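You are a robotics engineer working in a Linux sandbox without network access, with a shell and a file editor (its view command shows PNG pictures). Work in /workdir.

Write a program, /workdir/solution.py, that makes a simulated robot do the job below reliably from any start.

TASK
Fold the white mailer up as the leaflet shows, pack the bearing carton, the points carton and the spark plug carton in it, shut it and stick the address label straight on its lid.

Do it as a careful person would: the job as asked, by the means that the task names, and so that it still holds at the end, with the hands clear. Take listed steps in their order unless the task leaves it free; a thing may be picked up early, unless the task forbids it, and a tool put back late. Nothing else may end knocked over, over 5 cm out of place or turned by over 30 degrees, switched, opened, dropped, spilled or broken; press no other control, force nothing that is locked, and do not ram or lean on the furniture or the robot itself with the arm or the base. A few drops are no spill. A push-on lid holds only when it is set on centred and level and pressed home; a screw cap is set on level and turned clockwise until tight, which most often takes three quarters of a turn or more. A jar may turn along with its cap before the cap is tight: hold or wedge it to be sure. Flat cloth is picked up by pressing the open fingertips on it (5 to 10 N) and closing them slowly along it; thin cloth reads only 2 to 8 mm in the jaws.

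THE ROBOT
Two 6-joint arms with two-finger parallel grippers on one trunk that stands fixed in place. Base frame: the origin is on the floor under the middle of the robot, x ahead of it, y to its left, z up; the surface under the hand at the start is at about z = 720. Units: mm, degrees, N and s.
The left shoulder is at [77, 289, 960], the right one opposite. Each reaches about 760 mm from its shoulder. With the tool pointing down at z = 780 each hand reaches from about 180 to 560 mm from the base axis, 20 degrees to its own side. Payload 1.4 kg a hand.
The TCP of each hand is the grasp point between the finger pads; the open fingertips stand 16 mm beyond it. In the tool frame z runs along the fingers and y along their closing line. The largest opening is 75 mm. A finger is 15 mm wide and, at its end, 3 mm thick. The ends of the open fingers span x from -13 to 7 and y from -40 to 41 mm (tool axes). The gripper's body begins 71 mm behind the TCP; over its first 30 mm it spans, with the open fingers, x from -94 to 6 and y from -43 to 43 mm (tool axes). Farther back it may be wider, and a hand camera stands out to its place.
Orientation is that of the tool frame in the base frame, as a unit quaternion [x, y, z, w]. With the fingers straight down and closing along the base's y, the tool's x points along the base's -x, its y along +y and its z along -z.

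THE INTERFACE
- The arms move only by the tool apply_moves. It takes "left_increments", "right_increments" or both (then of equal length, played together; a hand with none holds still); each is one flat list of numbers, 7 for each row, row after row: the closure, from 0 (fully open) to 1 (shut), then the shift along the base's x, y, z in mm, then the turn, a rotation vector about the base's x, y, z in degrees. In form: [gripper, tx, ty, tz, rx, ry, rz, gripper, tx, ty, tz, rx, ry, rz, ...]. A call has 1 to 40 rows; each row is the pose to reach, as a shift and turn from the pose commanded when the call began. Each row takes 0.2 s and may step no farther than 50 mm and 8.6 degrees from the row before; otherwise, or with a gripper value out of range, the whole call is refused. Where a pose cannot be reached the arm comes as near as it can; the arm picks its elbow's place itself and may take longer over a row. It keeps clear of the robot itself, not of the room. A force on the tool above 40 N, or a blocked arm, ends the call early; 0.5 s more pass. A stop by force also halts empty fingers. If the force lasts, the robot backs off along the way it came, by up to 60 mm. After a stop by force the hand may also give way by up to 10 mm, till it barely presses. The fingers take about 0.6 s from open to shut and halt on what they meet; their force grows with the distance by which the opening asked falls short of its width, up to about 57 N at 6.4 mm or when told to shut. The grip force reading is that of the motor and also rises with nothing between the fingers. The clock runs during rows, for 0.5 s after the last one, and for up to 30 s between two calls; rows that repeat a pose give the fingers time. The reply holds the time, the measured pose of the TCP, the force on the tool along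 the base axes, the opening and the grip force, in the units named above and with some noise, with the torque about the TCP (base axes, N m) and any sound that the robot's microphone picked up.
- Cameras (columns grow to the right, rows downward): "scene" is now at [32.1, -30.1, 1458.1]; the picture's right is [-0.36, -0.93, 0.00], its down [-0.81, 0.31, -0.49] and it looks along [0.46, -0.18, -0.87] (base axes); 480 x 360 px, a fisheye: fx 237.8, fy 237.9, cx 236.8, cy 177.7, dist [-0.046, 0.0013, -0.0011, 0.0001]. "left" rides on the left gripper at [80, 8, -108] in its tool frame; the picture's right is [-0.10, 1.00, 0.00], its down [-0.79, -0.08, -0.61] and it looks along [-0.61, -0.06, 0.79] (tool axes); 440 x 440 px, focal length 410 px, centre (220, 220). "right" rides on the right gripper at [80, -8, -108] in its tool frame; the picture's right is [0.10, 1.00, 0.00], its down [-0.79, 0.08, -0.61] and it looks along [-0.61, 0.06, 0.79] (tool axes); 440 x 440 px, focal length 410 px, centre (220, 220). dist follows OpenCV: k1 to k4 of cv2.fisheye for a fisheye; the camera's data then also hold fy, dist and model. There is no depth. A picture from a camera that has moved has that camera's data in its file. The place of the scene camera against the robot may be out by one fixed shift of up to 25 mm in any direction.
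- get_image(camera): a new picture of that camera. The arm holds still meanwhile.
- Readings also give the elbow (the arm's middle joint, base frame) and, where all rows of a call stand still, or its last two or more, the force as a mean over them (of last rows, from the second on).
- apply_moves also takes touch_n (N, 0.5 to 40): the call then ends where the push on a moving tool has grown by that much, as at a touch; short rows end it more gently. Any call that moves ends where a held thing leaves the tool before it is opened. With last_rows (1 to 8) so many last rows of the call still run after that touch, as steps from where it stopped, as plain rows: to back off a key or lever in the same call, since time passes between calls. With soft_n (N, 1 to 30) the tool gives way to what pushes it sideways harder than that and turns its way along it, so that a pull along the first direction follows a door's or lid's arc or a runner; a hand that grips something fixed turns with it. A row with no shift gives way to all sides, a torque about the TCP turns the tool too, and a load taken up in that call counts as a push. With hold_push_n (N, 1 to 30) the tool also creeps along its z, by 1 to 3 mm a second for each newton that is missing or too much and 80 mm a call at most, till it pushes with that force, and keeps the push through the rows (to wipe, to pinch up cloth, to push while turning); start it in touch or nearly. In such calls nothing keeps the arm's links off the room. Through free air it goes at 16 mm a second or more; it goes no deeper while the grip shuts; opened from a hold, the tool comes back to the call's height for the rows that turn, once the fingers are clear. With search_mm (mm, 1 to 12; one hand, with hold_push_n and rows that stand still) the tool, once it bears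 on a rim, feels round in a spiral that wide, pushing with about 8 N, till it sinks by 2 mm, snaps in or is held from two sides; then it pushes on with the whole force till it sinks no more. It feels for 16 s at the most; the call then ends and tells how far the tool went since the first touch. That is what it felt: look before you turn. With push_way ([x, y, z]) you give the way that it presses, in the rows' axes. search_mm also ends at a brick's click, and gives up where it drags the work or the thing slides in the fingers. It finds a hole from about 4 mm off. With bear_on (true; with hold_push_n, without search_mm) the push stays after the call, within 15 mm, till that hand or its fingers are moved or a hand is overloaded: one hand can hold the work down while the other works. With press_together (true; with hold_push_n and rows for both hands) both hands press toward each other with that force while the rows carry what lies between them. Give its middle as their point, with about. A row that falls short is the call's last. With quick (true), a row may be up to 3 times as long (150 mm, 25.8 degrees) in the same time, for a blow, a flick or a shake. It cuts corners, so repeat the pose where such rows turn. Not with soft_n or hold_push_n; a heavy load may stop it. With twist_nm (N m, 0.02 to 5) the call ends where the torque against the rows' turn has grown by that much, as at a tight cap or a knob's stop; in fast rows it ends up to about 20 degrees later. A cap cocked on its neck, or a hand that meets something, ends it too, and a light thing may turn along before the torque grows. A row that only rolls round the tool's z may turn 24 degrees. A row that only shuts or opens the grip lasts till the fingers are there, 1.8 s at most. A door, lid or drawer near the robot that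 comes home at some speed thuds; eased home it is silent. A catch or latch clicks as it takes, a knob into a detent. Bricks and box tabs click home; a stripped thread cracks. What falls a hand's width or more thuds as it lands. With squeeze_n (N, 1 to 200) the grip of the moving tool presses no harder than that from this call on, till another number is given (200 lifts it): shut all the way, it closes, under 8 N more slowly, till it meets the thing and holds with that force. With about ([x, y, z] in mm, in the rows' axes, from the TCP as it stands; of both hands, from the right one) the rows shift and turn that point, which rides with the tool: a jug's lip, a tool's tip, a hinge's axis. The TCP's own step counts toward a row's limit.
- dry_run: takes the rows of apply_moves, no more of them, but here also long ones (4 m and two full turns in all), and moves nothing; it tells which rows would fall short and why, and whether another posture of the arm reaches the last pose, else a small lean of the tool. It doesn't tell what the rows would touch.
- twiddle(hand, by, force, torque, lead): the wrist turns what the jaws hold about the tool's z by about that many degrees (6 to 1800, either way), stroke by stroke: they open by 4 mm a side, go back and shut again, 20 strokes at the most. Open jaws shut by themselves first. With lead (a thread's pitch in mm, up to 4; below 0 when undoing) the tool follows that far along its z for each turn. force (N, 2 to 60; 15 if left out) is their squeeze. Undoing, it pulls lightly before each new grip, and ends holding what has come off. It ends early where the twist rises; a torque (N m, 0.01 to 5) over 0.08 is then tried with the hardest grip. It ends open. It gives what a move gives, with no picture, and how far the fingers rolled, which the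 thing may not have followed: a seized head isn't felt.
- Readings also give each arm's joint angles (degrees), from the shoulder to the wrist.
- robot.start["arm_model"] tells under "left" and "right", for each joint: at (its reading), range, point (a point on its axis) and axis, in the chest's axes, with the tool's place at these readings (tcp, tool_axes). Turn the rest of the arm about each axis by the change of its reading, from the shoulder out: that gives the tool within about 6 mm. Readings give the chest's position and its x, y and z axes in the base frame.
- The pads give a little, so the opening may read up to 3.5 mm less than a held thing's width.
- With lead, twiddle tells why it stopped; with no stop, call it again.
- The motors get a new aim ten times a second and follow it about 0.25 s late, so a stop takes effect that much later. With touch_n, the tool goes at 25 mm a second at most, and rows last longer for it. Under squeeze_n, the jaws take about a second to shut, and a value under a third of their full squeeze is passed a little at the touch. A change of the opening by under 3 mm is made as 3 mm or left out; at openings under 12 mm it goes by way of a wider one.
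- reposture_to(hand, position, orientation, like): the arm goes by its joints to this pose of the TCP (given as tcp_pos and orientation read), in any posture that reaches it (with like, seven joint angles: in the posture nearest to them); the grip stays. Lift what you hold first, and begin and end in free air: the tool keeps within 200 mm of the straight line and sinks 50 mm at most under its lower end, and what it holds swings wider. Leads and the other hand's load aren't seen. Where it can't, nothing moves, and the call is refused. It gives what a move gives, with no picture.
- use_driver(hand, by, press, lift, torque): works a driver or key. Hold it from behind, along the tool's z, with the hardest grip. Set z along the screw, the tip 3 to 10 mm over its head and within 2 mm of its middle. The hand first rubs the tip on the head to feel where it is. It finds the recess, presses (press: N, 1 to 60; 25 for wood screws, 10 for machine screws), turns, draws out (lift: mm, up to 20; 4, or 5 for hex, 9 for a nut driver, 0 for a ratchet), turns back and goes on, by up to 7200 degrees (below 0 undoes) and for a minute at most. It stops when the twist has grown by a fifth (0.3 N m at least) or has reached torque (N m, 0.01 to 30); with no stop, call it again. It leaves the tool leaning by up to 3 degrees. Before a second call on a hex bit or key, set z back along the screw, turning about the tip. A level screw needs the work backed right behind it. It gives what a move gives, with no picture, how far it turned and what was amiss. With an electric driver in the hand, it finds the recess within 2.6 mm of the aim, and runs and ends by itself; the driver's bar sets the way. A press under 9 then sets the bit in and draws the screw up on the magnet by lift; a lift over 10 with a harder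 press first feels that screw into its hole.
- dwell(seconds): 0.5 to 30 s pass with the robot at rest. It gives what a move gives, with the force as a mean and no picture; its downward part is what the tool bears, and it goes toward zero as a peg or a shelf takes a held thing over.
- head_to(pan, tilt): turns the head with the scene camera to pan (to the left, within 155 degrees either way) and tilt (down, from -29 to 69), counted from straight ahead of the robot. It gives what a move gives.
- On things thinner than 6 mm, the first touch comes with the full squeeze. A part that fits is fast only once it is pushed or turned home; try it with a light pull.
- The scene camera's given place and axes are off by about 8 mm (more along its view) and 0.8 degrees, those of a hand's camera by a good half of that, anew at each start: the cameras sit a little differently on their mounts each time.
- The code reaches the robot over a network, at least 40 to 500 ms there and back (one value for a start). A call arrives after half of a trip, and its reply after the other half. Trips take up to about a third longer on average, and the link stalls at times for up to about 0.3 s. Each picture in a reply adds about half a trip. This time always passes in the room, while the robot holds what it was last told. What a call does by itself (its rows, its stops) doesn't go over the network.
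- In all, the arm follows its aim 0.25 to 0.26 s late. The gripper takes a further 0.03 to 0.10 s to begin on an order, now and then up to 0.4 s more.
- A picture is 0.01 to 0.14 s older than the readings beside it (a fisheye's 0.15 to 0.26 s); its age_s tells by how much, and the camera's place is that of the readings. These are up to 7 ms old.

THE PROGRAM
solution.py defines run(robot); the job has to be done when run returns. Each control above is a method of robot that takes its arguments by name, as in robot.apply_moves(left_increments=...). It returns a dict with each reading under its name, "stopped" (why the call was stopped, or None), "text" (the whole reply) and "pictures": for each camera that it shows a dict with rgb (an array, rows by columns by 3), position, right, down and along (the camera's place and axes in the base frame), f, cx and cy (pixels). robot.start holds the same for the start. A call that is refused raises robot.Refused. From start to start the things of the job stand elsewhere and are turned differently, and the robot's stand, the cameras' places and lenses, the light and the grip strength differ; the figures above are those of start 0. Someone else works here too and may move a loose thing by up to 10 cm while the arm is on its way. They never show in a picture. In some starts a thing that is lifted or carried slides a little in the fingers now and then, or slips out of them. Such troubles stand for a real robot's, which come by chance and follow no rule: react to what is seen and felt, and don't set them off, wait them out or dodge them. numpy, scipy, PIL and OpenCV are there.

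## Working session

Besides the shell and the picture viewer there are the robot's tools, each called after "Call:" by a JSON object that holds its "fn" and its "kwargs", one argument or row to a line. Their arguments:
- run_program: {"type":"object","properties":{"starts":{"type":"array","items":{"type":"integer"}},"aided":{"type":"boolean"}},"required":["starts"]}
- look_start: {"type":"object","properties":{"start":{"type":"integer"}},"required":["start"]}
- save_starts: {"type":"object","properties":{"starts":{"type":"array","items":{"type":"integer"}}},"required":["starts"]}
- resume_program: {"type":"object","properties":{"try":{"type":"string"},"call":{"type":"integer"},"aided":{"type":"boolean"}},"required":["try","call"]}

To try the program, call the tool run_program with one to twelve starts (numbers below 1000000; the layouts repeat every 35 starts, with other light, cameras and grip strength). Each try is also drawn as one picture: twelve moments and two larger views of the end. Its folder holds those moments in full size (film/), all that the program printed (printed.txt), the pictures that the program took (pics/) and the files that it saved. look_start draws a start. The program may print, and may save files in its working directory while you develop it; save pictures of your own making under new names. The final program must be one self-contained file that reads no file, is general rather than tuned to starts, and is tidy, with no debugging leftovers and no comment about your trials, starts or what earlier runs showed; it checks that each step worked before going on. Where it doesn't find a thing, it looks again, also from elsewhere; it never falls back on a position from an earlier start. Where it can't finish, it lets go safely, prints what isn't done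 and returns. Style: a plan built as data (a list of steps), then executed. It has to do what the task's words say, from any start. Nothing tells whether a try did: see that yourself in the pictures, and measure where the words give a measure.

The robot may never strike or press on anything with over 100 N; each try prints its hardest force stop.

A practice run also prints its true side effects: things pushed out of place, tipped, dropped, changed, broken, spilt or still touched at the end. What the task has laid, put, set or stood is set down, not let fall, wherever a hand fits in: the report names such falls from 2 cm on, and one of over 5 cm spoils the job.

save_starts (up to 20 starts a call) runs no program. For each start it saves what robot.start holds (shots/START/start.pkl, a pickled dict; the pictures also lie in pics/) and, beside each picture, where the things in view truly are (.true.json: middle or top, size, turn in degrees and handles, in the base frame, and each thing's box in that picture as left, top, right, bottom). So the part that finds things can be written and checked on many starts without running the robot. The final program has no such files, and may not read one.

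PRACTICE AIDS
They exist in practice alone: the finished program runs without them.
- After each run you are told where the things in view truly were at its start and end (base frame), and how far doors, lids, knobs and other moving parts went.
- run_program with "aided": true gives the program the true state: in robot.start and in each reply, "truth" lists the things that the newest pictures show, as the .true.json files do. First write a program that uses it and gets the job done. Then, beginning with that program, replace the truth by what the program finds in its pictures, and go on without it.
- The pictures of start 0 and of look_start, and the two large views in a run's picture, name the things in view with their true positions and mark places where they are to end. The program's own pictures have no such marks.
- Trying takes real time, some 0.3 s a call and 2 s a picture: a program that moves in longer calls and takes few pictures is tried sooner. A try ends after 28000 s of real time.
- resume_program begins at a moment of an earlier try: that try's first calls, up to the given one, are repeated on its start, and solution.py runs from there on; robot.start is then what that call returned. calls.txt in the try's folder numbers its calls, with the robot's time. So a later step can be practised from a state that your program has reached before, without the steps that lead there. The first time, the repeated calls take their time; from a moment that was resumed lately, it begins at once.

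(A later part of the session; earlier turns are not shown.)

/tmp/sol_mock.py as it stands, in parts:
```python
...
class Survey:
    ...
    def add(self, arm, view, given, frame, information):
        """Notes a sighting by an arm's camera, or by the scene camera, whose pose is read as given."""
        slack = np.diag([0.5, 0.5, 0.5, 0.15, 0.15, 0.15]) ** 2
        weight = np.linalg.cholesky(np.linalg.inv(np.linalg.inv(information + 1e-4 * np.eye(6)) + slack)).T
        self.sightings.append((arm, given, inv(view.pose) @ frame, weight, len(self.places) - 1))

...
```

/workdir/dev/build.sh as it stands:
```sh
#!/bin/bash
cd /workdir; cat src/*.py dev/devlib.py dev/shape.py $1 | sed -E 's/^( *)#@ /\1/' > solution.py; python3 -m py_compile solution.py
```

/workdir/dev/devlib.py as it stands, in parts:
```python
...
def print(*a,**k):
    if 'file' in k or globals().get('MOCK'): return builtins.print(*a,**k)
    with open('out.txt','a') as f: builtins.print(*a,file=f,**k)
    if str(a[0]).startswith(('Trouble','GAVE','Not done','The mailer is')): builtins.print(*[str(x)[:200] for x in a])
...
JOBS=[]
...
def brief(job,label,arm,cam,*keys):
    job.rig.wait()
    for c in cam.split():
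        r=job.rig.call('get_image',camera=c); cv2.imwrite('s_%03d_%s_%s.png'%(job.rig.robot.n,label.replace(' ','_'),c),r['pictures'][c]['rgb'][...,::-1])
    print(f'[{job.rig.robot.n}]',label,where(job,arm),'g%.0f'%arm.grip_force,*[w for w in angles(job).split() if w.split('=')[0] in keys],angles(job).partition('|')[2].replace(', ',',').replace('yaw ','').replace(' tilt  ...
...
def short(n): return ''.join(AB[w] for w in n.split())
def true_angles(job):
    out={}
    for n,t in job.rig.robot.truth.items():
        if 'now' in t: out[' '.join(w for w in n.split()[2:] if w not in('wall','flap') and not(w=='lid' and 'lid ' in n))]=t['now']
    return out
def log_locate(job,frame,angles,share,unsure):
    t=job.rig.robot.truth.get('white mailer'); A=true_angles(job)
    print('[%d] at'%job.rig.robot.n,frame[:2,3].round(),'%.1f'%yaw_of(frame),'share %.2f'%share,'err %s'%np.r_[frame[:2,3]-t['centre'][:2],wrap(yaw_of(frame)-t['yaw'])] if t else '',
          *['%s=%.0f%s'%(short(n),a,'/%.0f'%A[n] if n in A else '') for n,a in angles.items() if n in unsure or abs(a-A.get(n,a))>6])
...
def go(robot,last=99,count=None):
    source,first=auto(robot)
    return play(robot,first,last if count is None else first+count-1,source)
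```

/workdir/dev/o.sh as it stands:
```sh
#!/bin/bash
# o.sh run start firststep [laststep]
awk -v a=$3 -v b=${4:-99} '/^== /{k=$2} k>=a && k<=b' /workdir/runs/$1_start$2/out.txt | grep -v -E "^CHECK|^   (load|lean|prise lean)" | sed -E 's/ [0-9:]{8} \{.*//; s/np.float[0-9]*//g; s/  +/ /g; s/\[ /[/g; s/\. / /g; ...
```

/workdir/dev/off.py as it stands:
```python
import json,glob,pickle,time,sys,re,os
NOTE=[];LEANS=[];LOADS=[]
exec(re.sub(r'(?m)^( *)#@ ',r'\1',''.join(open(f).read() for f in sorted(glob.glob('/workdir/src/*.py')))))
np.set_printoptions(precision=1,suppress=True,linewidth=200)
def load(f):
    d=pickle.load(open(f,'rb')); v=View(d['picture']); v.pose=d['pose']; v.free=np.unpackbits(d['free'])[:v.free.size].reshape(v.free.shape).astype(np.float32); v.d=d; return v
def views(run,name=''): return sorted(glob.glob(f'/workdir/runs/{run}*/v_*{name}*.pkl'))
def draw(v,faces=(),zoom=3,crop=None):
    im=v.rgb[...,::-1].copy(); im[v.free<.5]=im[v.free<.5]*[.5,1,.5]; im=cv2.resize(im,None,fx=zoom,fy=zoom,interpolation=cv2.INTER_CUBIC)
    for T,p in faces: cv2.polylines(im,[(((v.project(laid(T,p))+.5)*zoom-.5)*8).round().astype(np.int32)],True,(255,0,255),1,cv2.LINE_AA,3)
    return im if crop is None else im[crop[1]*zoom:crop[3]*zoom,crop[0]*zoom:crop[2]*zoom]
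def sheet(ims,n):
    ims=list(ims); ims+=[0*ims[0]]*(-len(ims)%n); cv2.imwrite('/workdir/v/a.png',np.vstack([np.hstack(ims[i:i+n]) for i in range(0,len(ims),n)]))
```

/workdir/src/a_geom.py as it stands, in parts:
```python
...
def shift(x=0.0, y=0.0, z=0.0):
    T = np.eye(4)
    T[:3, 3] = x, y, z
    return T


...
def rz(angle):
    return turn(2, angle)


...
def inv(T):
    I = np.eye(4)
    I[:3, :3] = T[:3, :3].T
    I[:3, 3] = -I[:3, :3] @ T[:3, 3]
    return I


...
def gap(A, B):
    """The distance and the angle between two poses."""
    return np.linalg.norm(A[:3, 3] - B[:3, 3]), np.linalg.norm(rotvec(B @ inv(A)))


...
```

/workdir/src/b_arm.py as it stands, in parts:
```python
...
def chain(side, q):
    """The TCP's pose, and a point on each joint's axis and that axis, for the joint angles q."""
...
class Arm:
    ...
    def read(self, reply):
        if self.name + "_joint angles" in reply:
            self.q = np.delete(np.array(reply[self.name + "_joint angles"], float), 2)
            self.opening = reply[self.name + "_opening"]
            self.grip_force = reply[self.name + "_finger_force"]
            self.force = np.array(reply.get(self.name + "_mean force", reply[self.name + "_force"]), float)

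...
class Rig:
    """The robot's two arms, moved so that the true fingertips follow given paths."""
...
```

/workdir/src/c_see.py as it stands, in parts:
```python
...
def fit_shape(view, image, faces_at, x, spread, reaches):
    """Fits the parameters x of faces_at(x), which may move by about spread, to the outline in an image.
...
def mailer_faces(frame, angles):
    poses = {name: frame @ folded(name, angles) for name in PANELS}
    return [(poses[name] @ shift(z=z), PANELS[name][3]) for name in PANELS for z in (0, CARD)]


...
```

```bash
cd /workdir; W=200 dev/o.sh 084 17 6 | grep -E "STOP|dev|front l|eased|f="; sed -E 's/  +/ /g; s/\. / /g; s/\.\]/]/g; s/\[ /[/g; s/-0([] ])/0\1/g' runs/084_start17/moves.txt | sed -n 5,22p
cat > dev/t.py <<'EOF'
from off import *
exec(open('/workdir/dev/devlib.py').read().split('def true_angles')[1].split('def log_locate')[0].join(['def true_angles','']))
class J: pass
for f in views('083'):
    if 'scene' in f or int(f.split('v_')[1][:4])<100: continue
    v=load(f); d=v.d; B=d['frame']; 
    rel=inv(B)@v.pose
    if rel[2,3]>270 or np.abs(rel[:2,3]).max()>400: continue
    j=J(); j.rig=J(); j.rig.robot=J(); j.rig.robot.truth=d['truth']; A={**d['angles'],**true_angles(j)}
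    x,I,share=fit_shape(v,v.card,lambda x:mailer_faces(B@shift(*x[:3])@rz(x[3]),A),np.zeros(4),(10,10,10,.5),(30,20,12,7,4,3))
    if share>0.5: print(f.split('start')[1][:-4].replace('/v_',' '),rel[:3,3].round(),x.round(1),'%.2f'%share)
EOF
cd dev; python3 t.py | sed -E 's/  +/ /g; s/\. / /g; s/\.\]/]/g' | awk '{printf "%s%s",$0,(NR%2?" | ":"\n")}'
```

```text
 [318] STOP stopped in row 2 (left hand): the arm was blocked (hand on something outside); the commanded pose is now the measured one
 stop dev ('l', array([-1.5, -2.9, -3.3, -8.1, 2.8, -2.6]), array([81., 14]), array([52., 22., 133., -1., 96., -42]))
306 l want[-45 -119 10] miss[-6 -4 0] push[0 0 0] w26 g0 dq[0 2 0 -2 0 1]
315 l want[-45 -102 18] miss[-4 -4 -1] push[0 1.2 3.3] w23 g1 dq[-1 -2 -2 -2 2 -1]
316 l want[-44 -98 27] miss[-5 -4 -1] push[0.3 2.4 3.1] w23 g1 dq[-1 -2 -1 -4 2 -2]
317 l want[-44 -92 34] miss[-8 -6 -5] push[0.7 3.6 2.6] w24 g3 dq[-1 -2 -1 -5 2 -2]
14 0240_left [-197 -75 245] [ 1.3 -1.7 0.6 -0.2] 0.96 | 14 0243_left [-93 -89 252] [ 0.6 0.6 0.3 -0.1] 0.95
14 0252_left [ -62 -173 239] [-0.9 2.5 -0.6 0.1] 0.94 | 14 0265_right [ 149 -118 228] [ 1.2 1.3 -3.2 0.2] 0.93
14 0268_right [ 187 -157 259] [-1.1 -0.5 -0.2 0.1] 0.97 | 14 0271_right [ 49 -72 221] [-0.2 -1.7 -4.1 -0.1] 0.95
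14 0274_right [ 4 -46 240] [-0.1 -1.3 -0.6 -0 ] 0.94 | 14 0277_right [ 173 -131 213] [ 3.1 0.3 -1 -0.4] 1.00
14 0283_right [-61 -98 264] [ 2.4 -0.6 -3.2 0.1] 0.98 | 14 0291_right [ 211 -113 176] [ 0.3 -2 1.3 0 ] 0.88
14 0321_left [-212 -123 173] [ 0.2 -3.1 0.4 -0.5] 0.86 | 14 0346_left [-129 -91 207] [-0.7 -0 0.1 -0.1] 0.98
14 0381_left [-129 -91 208] [-0.1 -1.3 0.9 -0.2] 0.98 | 14 0422_left [-130 -175 185] [3 0.9 0.6 0.1] 0.80
14 0463_left [-129 67 177] [-1 -1.3 -1.5 -0.4] 0.96 | 14 0498_left [-208 60 137] [ 4 2.6 -2.8 -0.2] 0.96
17 0155_left [-169 -136 237] [ 0.9 -0.4 -1.6 -0.2] 0.90 | 17 0158_left [-50 -76 235] [-0.1 0.6 -2.2 -0.2] 0.93
17 0161_left [ 9 -152 232] [-0.9 -0.4 0 -0.2] 0.92 | 17 0167_left [ -51 -130 251] [-3.6 1.8 -2.6 0.5] 0.96
17 0170_left [-234 -0 264] [-0.4 -0.5 -0.6 0.3] 0.96 | 17 0173_left [-253 -61 266] [ 1.1 -1.3 1.3 -0.2] 0.89
17 0179_right [156 -23 239] [-1.3 -1.3 -0.5 0.3] 0.91 | 17 0182_right [ -7 -120 259] [ 2.4 -0.4 -0.4 0.1] 1.01
17 0185_right [ 193 -107 247] [ 1.4 0.5 -0.9 -0.1] 0.92 | 17 0197_right [ 66 -163 260] [ 2.5 -1 -1.9 0.2] 0.93
17 0205_right [ 209 -118 173] [-1 -2.5 0.7 0.4] 0.91 | 17 0235_left [-216 -116 170] [ 1.4 -3.1 0.6 -0.2] 0.86
17 0265_left [-123 -85 202] [-0.2 0.2 -0.4 0.1] 0.98 | 18 0149_left [-164 -120 237] [ 0.6 1 0.6 -0 ] 0.93
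18 0152_left [-47 -67 236] [ 0.2 0.6 0.1 -0 ] 0.91 | 18 0155_left [ 5 -148 230] [1.2 0.6 0.8 0 ] 0.96
18 0158_left [ -32 -194 264] [ 1.4 -0.2 -0.4 -0.2] 0.99 | 18 0161_left [ -1 -185 210] [ 2.8 0.8 -1.2 -0 ] 0.94
18 0164_left [ -49 -129 245] [ 0.4 1.1 -0.2 0.1] 0.96 | 18 0167_left [-252 -63 260] [-0.7 0.2 -0.6 0.1] 0.89
18 0173_right [154 -29 245] [-0.6 -0 0.3 -0 ] 0.90 | 18 0179_right [ 188 -113 257] [ 1.9 1.2 1.3 -0.1] 0.90
18 0199_right [ 212 -124 184] [-0.5 -3.9 -0.2 0.2] 0.88 | 18 0229_left [-210 -114 166] [ 0.4 -2.1 0.5 -0.3] 0.88
18 0259_left [-121 -92 198] [ 0.7 0.5 1 -0.2] 0.98 | 18 0294_left [-121 -93 199] [ 1 -0.2 1.1 -0.1] 0.98
18 0331_left [-124 -174 172] [ 4 0.6 -0.8 -0.3] 0.65 | 21 0106_left [-360 -16 203] [-1 -0.4 2.4 -0.1] 0.90
21 0139_left [-176 -119 239] [ 0.6 -0.2 -1 -0.1] 0.94 | 21 0142_left [-58 -62 240] [ 0.2 0.1 0.7 -0.4] 0.93
21 0145_left [ -5 -153 237] [-0.2 1.3 0.7 0.1] 0.92 | 21 0151_left [ -54 -122 253] [0.3 1.4 0.8 0.1] 0.96
21 0154_left [-227 9 265] [ 0 -2 0.5 -0.1] 0.89 | 21 0157_left [-253 -55 268] [ 1.3 -2.1 -0.1 -0.3] 0.90
21 0163_right [150 -32 237] [ 0.5 -0.1 -0.3 -0 ] 0.92 | 21 0166_right [ -16 -124 261] [ 1.7 0.5 0.6 -0.2] 0.99
21 0169_right [ 185 -113 250] [ 2.4 1.2 0.4 -0.3] 0.89 | 21 0172_right [ 58 -161 265] [ 2.1 -0.9 -0.8 -0 ] 0.76
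21 0189_right [ 214 -122 173] [ 0.1 -2.4 0.7 0.2] 0.84 | 21 0219_left [-214 -116 174] [-0.6 -1.9 -0.1 -0.3] 0.88
21 0248_left [-119 -90 206] [ 2.3 -0.8 -1.9 0.2] 0.80 | 21 0285_left [-122 -174 183] [ 2.3 0.7 -1.2 -0 ] 0.80
6 0110_right [267 -3 207] [ 1.2 -1.2 4 0.1] 0.98 | 6 0163_left [-164 -145 248] [ 2.7 -1.1 0.5 -0.2] 0.93
6 0166_left [ -42 -145 259] [ 0.3 1.8 1 -0.1] 0.99 | 6 0172_left [ 28 -148 239] [-1.3 2 -0.1 0.4] 0.98
6 0181_left [-290 48 216] [2 0.1 1 0.1] 0.97 | 6 0187_right [170 -25 238] [-0.5 -1.4 -0.7 0.2] 0.88
6 0190_right [ 9 -130 264] [ 0.6 -0.2 0.8 0.1] 0.99 | 6 0193_right [-41 -47 220] [ 1.8 0.4 -2.1 -0.2] 0.97
6 0196_right [ 79 -162 261] [ 1 0.8 -0.8 -0.1] 0.96 | 6 0213_right [ 211 -127 173] [ 0.3 -3.8 0.3 0.5] 0.83
6 0243_left [-213 -123 175] [ 2.3 -3.8 2 -0.3] 0.87 | 6 0273_left [-128 -89 210] [ 0.2 0.4 1.7 -0.2] 0.98
6 0312_left [-130 -164 191] [ 3 0.8 -1.4 -0.1] 0.85 | 6 0353_left [-127 45 148] [-0.3 -2.8 -0.8 -0.4] 0.97
6 0391_left [-210 61 142] [ 4.8 1.3 -3.3 -0.2] 0.95 | 
```

```bash
cd /workdir/dev; cat > t.py <<'EOF'
from off import *
R=[]
for f in glob.glob('/workdir/runs/0[5-8]*/log.txt'):
    for l in open(f):
        v=np.array(l.split(),float); s=int(v[0]); A,B=chain(s,v[1:7])[0],chain(s,v[7:13])[0]; d,a=gap(A,B)
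        if d>45: R.append((round(d),round(a),tuple((A-B)[:3,3].round().astype(int).tolist()),tuple((v[1:7]-v[7:13]).round().astype(int).tolist()),f[14:17]))
R.sort(reverse=True); print(len(R)); seen=set()
for r in R:
    k=tuple(np.round(np.array(r[2])/25))
    if k not in seen and len(seen)<10: seen.add(k); print(r)
EOF
python3 t.py; cd ..; for s in 6 21; do n=$(grep "front l" runs/083_start$s/out.txt | sed -E 's/^\[([0-9]+).*/\1/'); awk -v n=$n '$1>n-16 && $1<n' runs/083_start$s/moves.txt | sed -E 's/.*push(\[[^]]*\]).*/\1/; s/ +/ /g' | tr '\n' ' '; echo; done; tail -3 runs/083_start14/moves.txt | sed -E 's/  +/ /g; s/\. / /g; s/\.\]/]/g'; grep -h -o "blocked[^;]*" runs/*/printed.txt runs/*/out.txt | sort | uniq -c
```

```text
794
(151, 22, (-56, -77, -117), (0, 9, 3, 9, 10, -2), '083')
(139, 19, (-41, -70, -112), (0, 8, 5, 4, 10, -2), '075')
(124, 20, (-61, -73, -79), (0, 7, 3, 9, 2, -2), '079')
(123, 17, (-62, -52, -93), (1, 8, 4, 5, 6, 0), '074')
(122, 20, (-70, -67, -74), (0, 7, 4, 10, 2, -2), '050')
(118, 20, (-72, -62, -69), (0, 6, 4, 10, 2, -1), '057')
(113, 16, (-72, 31, -82), (0, 7, 3, 6, 1, 0), '083')
(110, 16, (-71, -37, -76), (1, 7, 4, 5, 6, -1), '083')
(107, 15, (-59, 16, -88), (0, 7, 2, 4, -6, 0), '083')
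(106, 20, (-77, 12, -72), (2, 5, 4, 10, -4, 3), '061')
[0.1 2.4 2.9] [0.5 3.6 2.5] [1. 4.7 2.3] [1.6 5.9 1.8] [2.5 5.4 0.6] [2.9 5.1 0.2] [ 2.7 5.3 -0.6] [ 2.4 5.3 -1.6] [ 2.1 5.1 -2.8] [ 1.5 4.2 -3.6] [ 0.8 3.1 -4. ] [ 0.1 1.9 -4.7] [-0.4 1.1 -6.4] [-0.6 0.7 -9. ] [ -0.5 1.8 -12.1] 
[0. 2.4 2.8] [0.4 3.3 2.7] [0.8 4.1 2.5] [1.5 4.7 1.4] [2.3 4.8 0.4] [2.6 4.4 0.3] [ 2.3 4.6 -0.4] [ 1.8 4.5 -0.9] [ 1.4 4.4 -2. ] [ 0.9 4. -3.1] [ 0.2 3.3 -4.2] [ 0.3 2.6 -4.5] [ 0.7 2.3 -5.6] [ 1.7 2.6 -8. ] [ 3. 4.4 -11. ] 
539 l want[-90 -36 76] miss[-3 3 -2] push[ 0.7 2 -2.1] w3 g30 r want[45 27 31] miss[-1 5 1] push[ 0.1 -3.5 -10.2] w0 g41
540 l want[-90 -37 73] miss[-3 5 1] push[ 1.1 1.7 -0.3] w3 g30 r want[45 24 29] miss[-2 8 4] push[ 0.4 -3.6 -10.1] w0 g41
541 l want[-90 -39 71] miss[-3 7 3] push[1.9 1.3 0.9] w3 g31 r want[45 22 26] miss[-1 9 6] push[ 0.5 -3.9 -10.3] w0 g41
      5 blocked
      8 blocked (hand on something outside)
```

```bash
cd /workdir; cat > dev/x.py <<'EOF'
def run(robot):
    _f=Rig.follow
    def fol(s,paths,most=6,speed=80,**o):
        (arm,ways),=paths.items()
        for w in ways:
            _f(s,{arm:[w]},most,speed,**o); brief(JOBS[0],'f',arm,'scene left','fW','bW'); print('    ',(arm.aim-arm.q).round(1),arm.q.round(),s.robot.last.get('left_wrist_torque'))
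    Rig.follow=fol
    go(robot,count=1)
EOF
dev/build.sh dev/x.py
```

```text
(no output)
```

Call:
{"fn": "resume_program", "kwargs": {
  "try": "083_start17",
  "call": 287,
  "aided": true
}}

```text
start 17: the program ran to its end; ended at 650 s after 37 calls; force stops 0; side effects: pk mailer is still touched; pk mailer back is still touched; picture: runs/085_start17/film.png
truly, at the start (base frame, mm): white mailer middle [461.0, 112.0, 721.0], turned -112.0 degrees; bearing carton middle [676.0, 241.0, 729.0], turned 115.0 degrees; white mailer inside top [465.0, 111.0, 723.0], turned -112.0 degrees; points carton middle [573.0, -191.0, 730.0], turned 141.0 degrees; spark plug carton middle [626.0, 393.0, 732.0], turned 44.0 degrees; address label middle [649.0, -233.0, 795.0], turned -92.0 degrees; white mailer front wall middle [376.0, 146.0, 721.0], turned to 0.0 degrees (shut 90.0, open 0.0); white mailer right front ear middle [329.0, 28.0, 721.0], turned to -0.0 degrees (shut 90.0, open 0.0); white mailer left front ear middle [424.0, 264.0, 721.0], turned to -0.0 degrees (shut 90.0, open 0.0); white mailer right outer wall middle [411.0, -12.0, 721.0], turned to 0.0 degrees (shut 90.0, open 0.0); white mailer left outer wall middle [511.0, 237.0, 721.0], turned to 0.0 degrees (shut 90.0, open 0.0); white mailer right wall top middle [398.0, -44.0, 721.0], turned to 0.0 degrees (shut 90.0, open 0.0); white mailer left wall top middle [523.0, 268.0, 721.0], turned to 0.0 degrees (shut 90.0, open 0.0); white mailer right inner wall middle [386.0, -74.0, 721.0], turned to 0.0 degrees (shut 90.0, open 0.0); white mailer back wall middle [546.0, 78.0, 721.0], turned to -0.0 degrees (shut 90.0, open 0.0); white mailer left inner wall middle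 [536.0, 299.0, 721.0], turned to 0.0 degrees (shut 90.0, open 0.0)
truly, at the end (base frame, mm): white mailer middle [433.0, 21.0, 721.0], turned -94.0 degrees; bearing carton middle [676.0, 241.0, 729.0], turned 115.0 degrees; white mailer inside top [437.0, 21.0, 723.0], turned -94.0 degrees; points carton middle [425.0, -352.0, 730.0], turned 89.0 degrees; spark plug carton middle [626.0, 393.0, 732.0], turned 44.0 degrees; address label middle [649.0, -233.0, 795.0], turned -92.0 degrees; white mailer front wall middle [343.0, 28.0, 729.0], turned to 15.2 degrees (shut 90.0, open 0.0); white mailer back wall middle [525.0, 14.0, 721.0], turned to -0.0 degrees (shut 90.0, open 0.0); white mailer right back ear middle [514.0, -113.0, 722.0], turned to 0.1 degrees (shut 90.0, open 0.0); white mailer left front ear middle [353.0, 155.0, 729.0], turned to 0.0 degrees (shut 90.0, open 0.0); white mailer right outer wall middle [423.0, -113.0, 722.0], turned to 0.4 degrees (shut 90.0, open 0.0); white mailer right wall top middle [421.0, -146.0, 722.0], turned to -0.2 degrees (shut 90.0, open 0.0); white mailer lid middle [615.0, 7.0, 722.0], turned to 0.0 degrees (shut 90.0, open 0.0); white mailer right lid wing middle [608.0, -107.0, 722.0], turned to 0.0 degrees (shut 90.0, open 0.0); white mailer left outer wall middle [443.0, 155.0, 722.0], turned to 0.0 degrees (shut 90.0, open 0.0); white mailer right inner wall middle [419.0, -178.0, 733.0], turned to 20.7 degrees (shut 90.0, open 0.0)
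truly, parts that move: white mailer front wall turns from 90 (shut) to 0 (open) degrees: 0 at the start, 0 to 31.8 on the way, 15.2 at the end; white mailer right front ear turns from 90 (shut) to 0 (open) degrees: -0 at the start, -0 to -0 on the way, 0 at the end; white mailer left front ear turns from 90 (shut) to 0 (open) degrees: -0 at the start, -0 to -0 on the way, 0 at the end; white mailer right outer wall turns from 90 (shut) to 0 (open) degrees: 0 at the start, 0 to 0.4 on the way, 0.4 at the end; white mailer left outer wall turns from 90 (shut) to 0 (open) degrees: 0 at the start, 0 to 0 on the way, 0 at the end; white mailer right wall top turns from 90 (shut) to 0 (open) degrees: 0 at the start, -0.2 to 0 on the way, -0.2 at the end; white mailer left wall top turns from 90 (shut) to 0 (open) degrees: 0 at the start, -0.2 to 0 on the way, -0.2 at the end; white mailer right inner wall turns from 90 (shut) to 0 (open) degrees: 0 at the start, 0 to 20.7 on the way, 20.7 at the end
Trouble as I tried to fold the front wall up: a move was cut short: stopped in row 2 (left hand): the arm was blocked (hand on something outside); the commanded pose is now the measured one.
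GAVE UP fold the front wall up
```

```bash
cd /workdir; W=170 dev/o.sh 085 17 6 | grep -v " at " | head -16; python3 - <<'EOF'
import cv2,glob,numpy as np
S=sorted(glob.glob('/workdir/runs/085_start17/s_*_f_scene.png')); L=sorted(glob.glob('/workdir/runs/085_start17/s_*_f_left.png')); k=min(2,len(S)-1)
cv2.imwrite('/workdir/v/a.png',np.hstack([cv2.resize(cv2.imread(S[k])[90:310,110:370],(520,440)),cv2.imread(L[k])]))
EOF
```

```text
== 6 fold the front wall up
[314] f l [-50.1 -102.2 24.6] F[0.5 -3.5 -2.6] w23 g2 bW=0 fW=24 [429,19,722] -92
 [-0.9 -2.2 -0.5 -4 1.6 -1.5] [58 26 132 -3 108 -37] None
[318] f l [-50.8 -98.1 31.9] F[0.4 -3.5 -3.3] w23 g3 bW=0 fW=32 [429,19,722] -92
 [-1.1 -2.2 -0.9 -5.8 1.6 -1.8] [55 23 133 -2 102 -40] None
 [319] STOP stopped in row 2 (left hand): the arm was blocked (hand on something outside); the commanded pose is now the measured one
 stop dev ('l', array([-1.6, -2.6, -3.1, -8.4, 2.3, -2.6]), array([78., 14]), array([52., 21., 133., -0., 96., -42]))
Trouble as I tried to fold the front wall up: a move was cut short: stopped in row 2 (left hand): the arm was blocked (hand on something outside); the commanded pose is n
GAVE UP fold the front wall up
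[324] failed l [-49.9 -96.3 35 ] F[0.3 -0.3 -0 ] w23 r [41.3 58.7 9.8] F[5.1 -0.7 24.1] w74 | bW=0 fW=15 LfE=0 LoutW=0 lid=0 RbE=0 RinW=21 Rlidwing=0 RoutW=0 RWtop=0 | [4
```

View /workdir/v/a.png

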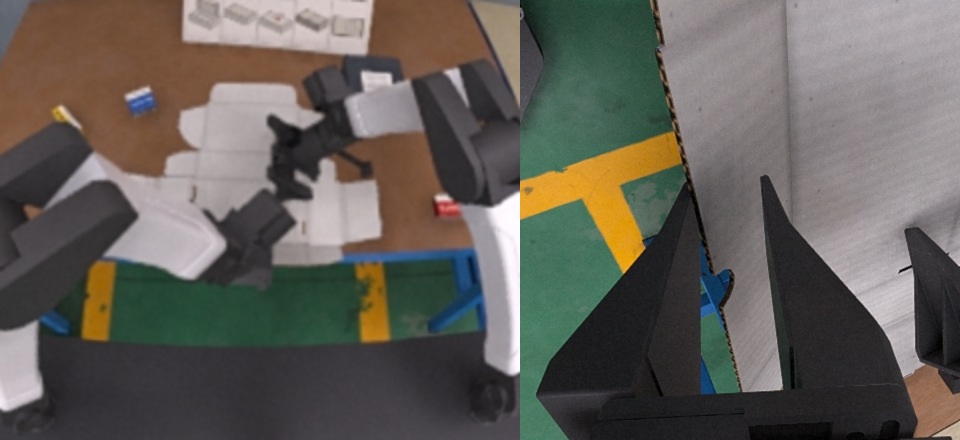

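```bash
cd /workdir/dev; cat > t.py <<'EOF'
from off import *
R=[]
for f in glob.glob('/workdir/runs/0[5-8]*/log.txt'):
    for l in open(f):
        v=np.array(l.split(),float); s=int(v[0]); A,B=chain(s,v[1:7])[0],chain(s,v[7:13])[0]; d,a=gap(A,B); e=(A-B)[:3,3]
        R.append((np.linalg.norm(v[13:16]),d,a,np.hypot(*e[:2]),(v[1:7]-v[7:13])[3]))
R=np.array(R)
for lo,hi in ((0,3),(3,5),(5,7),(7,9),(9,12),(12,16),(16,22),(22,40)):
    k=(R[:,0]>=lo)&(R[:,0]<hi); print(lo,hi,k.sum(),'dev',np.sort(R[k,1])[-3:].round(),'ang',R[k,2].max().round(),'dq4',R[k,4].min().round(),R[k,4].max().round())
EOF
python3 t.py; cd ..; grep -B1 -A0 "blocked" runs/0[0-7]*/printed.txt | sed -E 's/  +/ /g; s/runs.//; s/_start[0-9]+.printed.txt//; s/; the commanded.*//' | cut -c1-130 | grep -v "^--" | head -14
```

```text
0 3 4757 dev [24. 24. 31.] ang 6.0 dq4 -2.0 4.0
3 5 329 dev [34. 46. 53.] ang 10.0 dq4 -6.0 6.0
5 7 102 dev [50. 53. 53.] ang 13.0 dq4 -4.0 6.0
7 9 132 dev [80. 80. 80.] ang 16.0 dq4 -5.0 10.0
9 12 248 dev [ 81.  81. 103.] ang 19.0 dq4 -7.0 12.0
12 16 92 dev [100. 103. 103.] ang 19.0 dq4 -7.0 13.0
16 22 280 dev [150. 150. 151.] ang 22.0 dq4 -9.0 10.0
22 40 340 dev [133. 133. 133.] ang 20.0 dq4 -13.0 10.0
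033-CHECKPOINT clear call 144
033: [155] STOP stopped in row 12 (left hand): the arm was blocked (hand on something outside)
033- raise Failed("a move was cut short: %s" % (reply["stopped"] or "out of reach"))
033:<run_path>.Failed: a move was cut short: stopped in row 12 (left hand): the arm was blocked (hand on something outside)
075-[483] 138 l [-90.9 -31.5 77.6] F[0.2 0.4 6.2] w2 g32 fW=94 Llidwing=-12 lid=6 [406,175,721] -69
075: [490] STOP stopped in row 6 (right hand): the arm was blocked
075:Trouble as I tried to fold the back wall up: a move was cut short: stopped in row 6 (right hand): the arm was blocked
```

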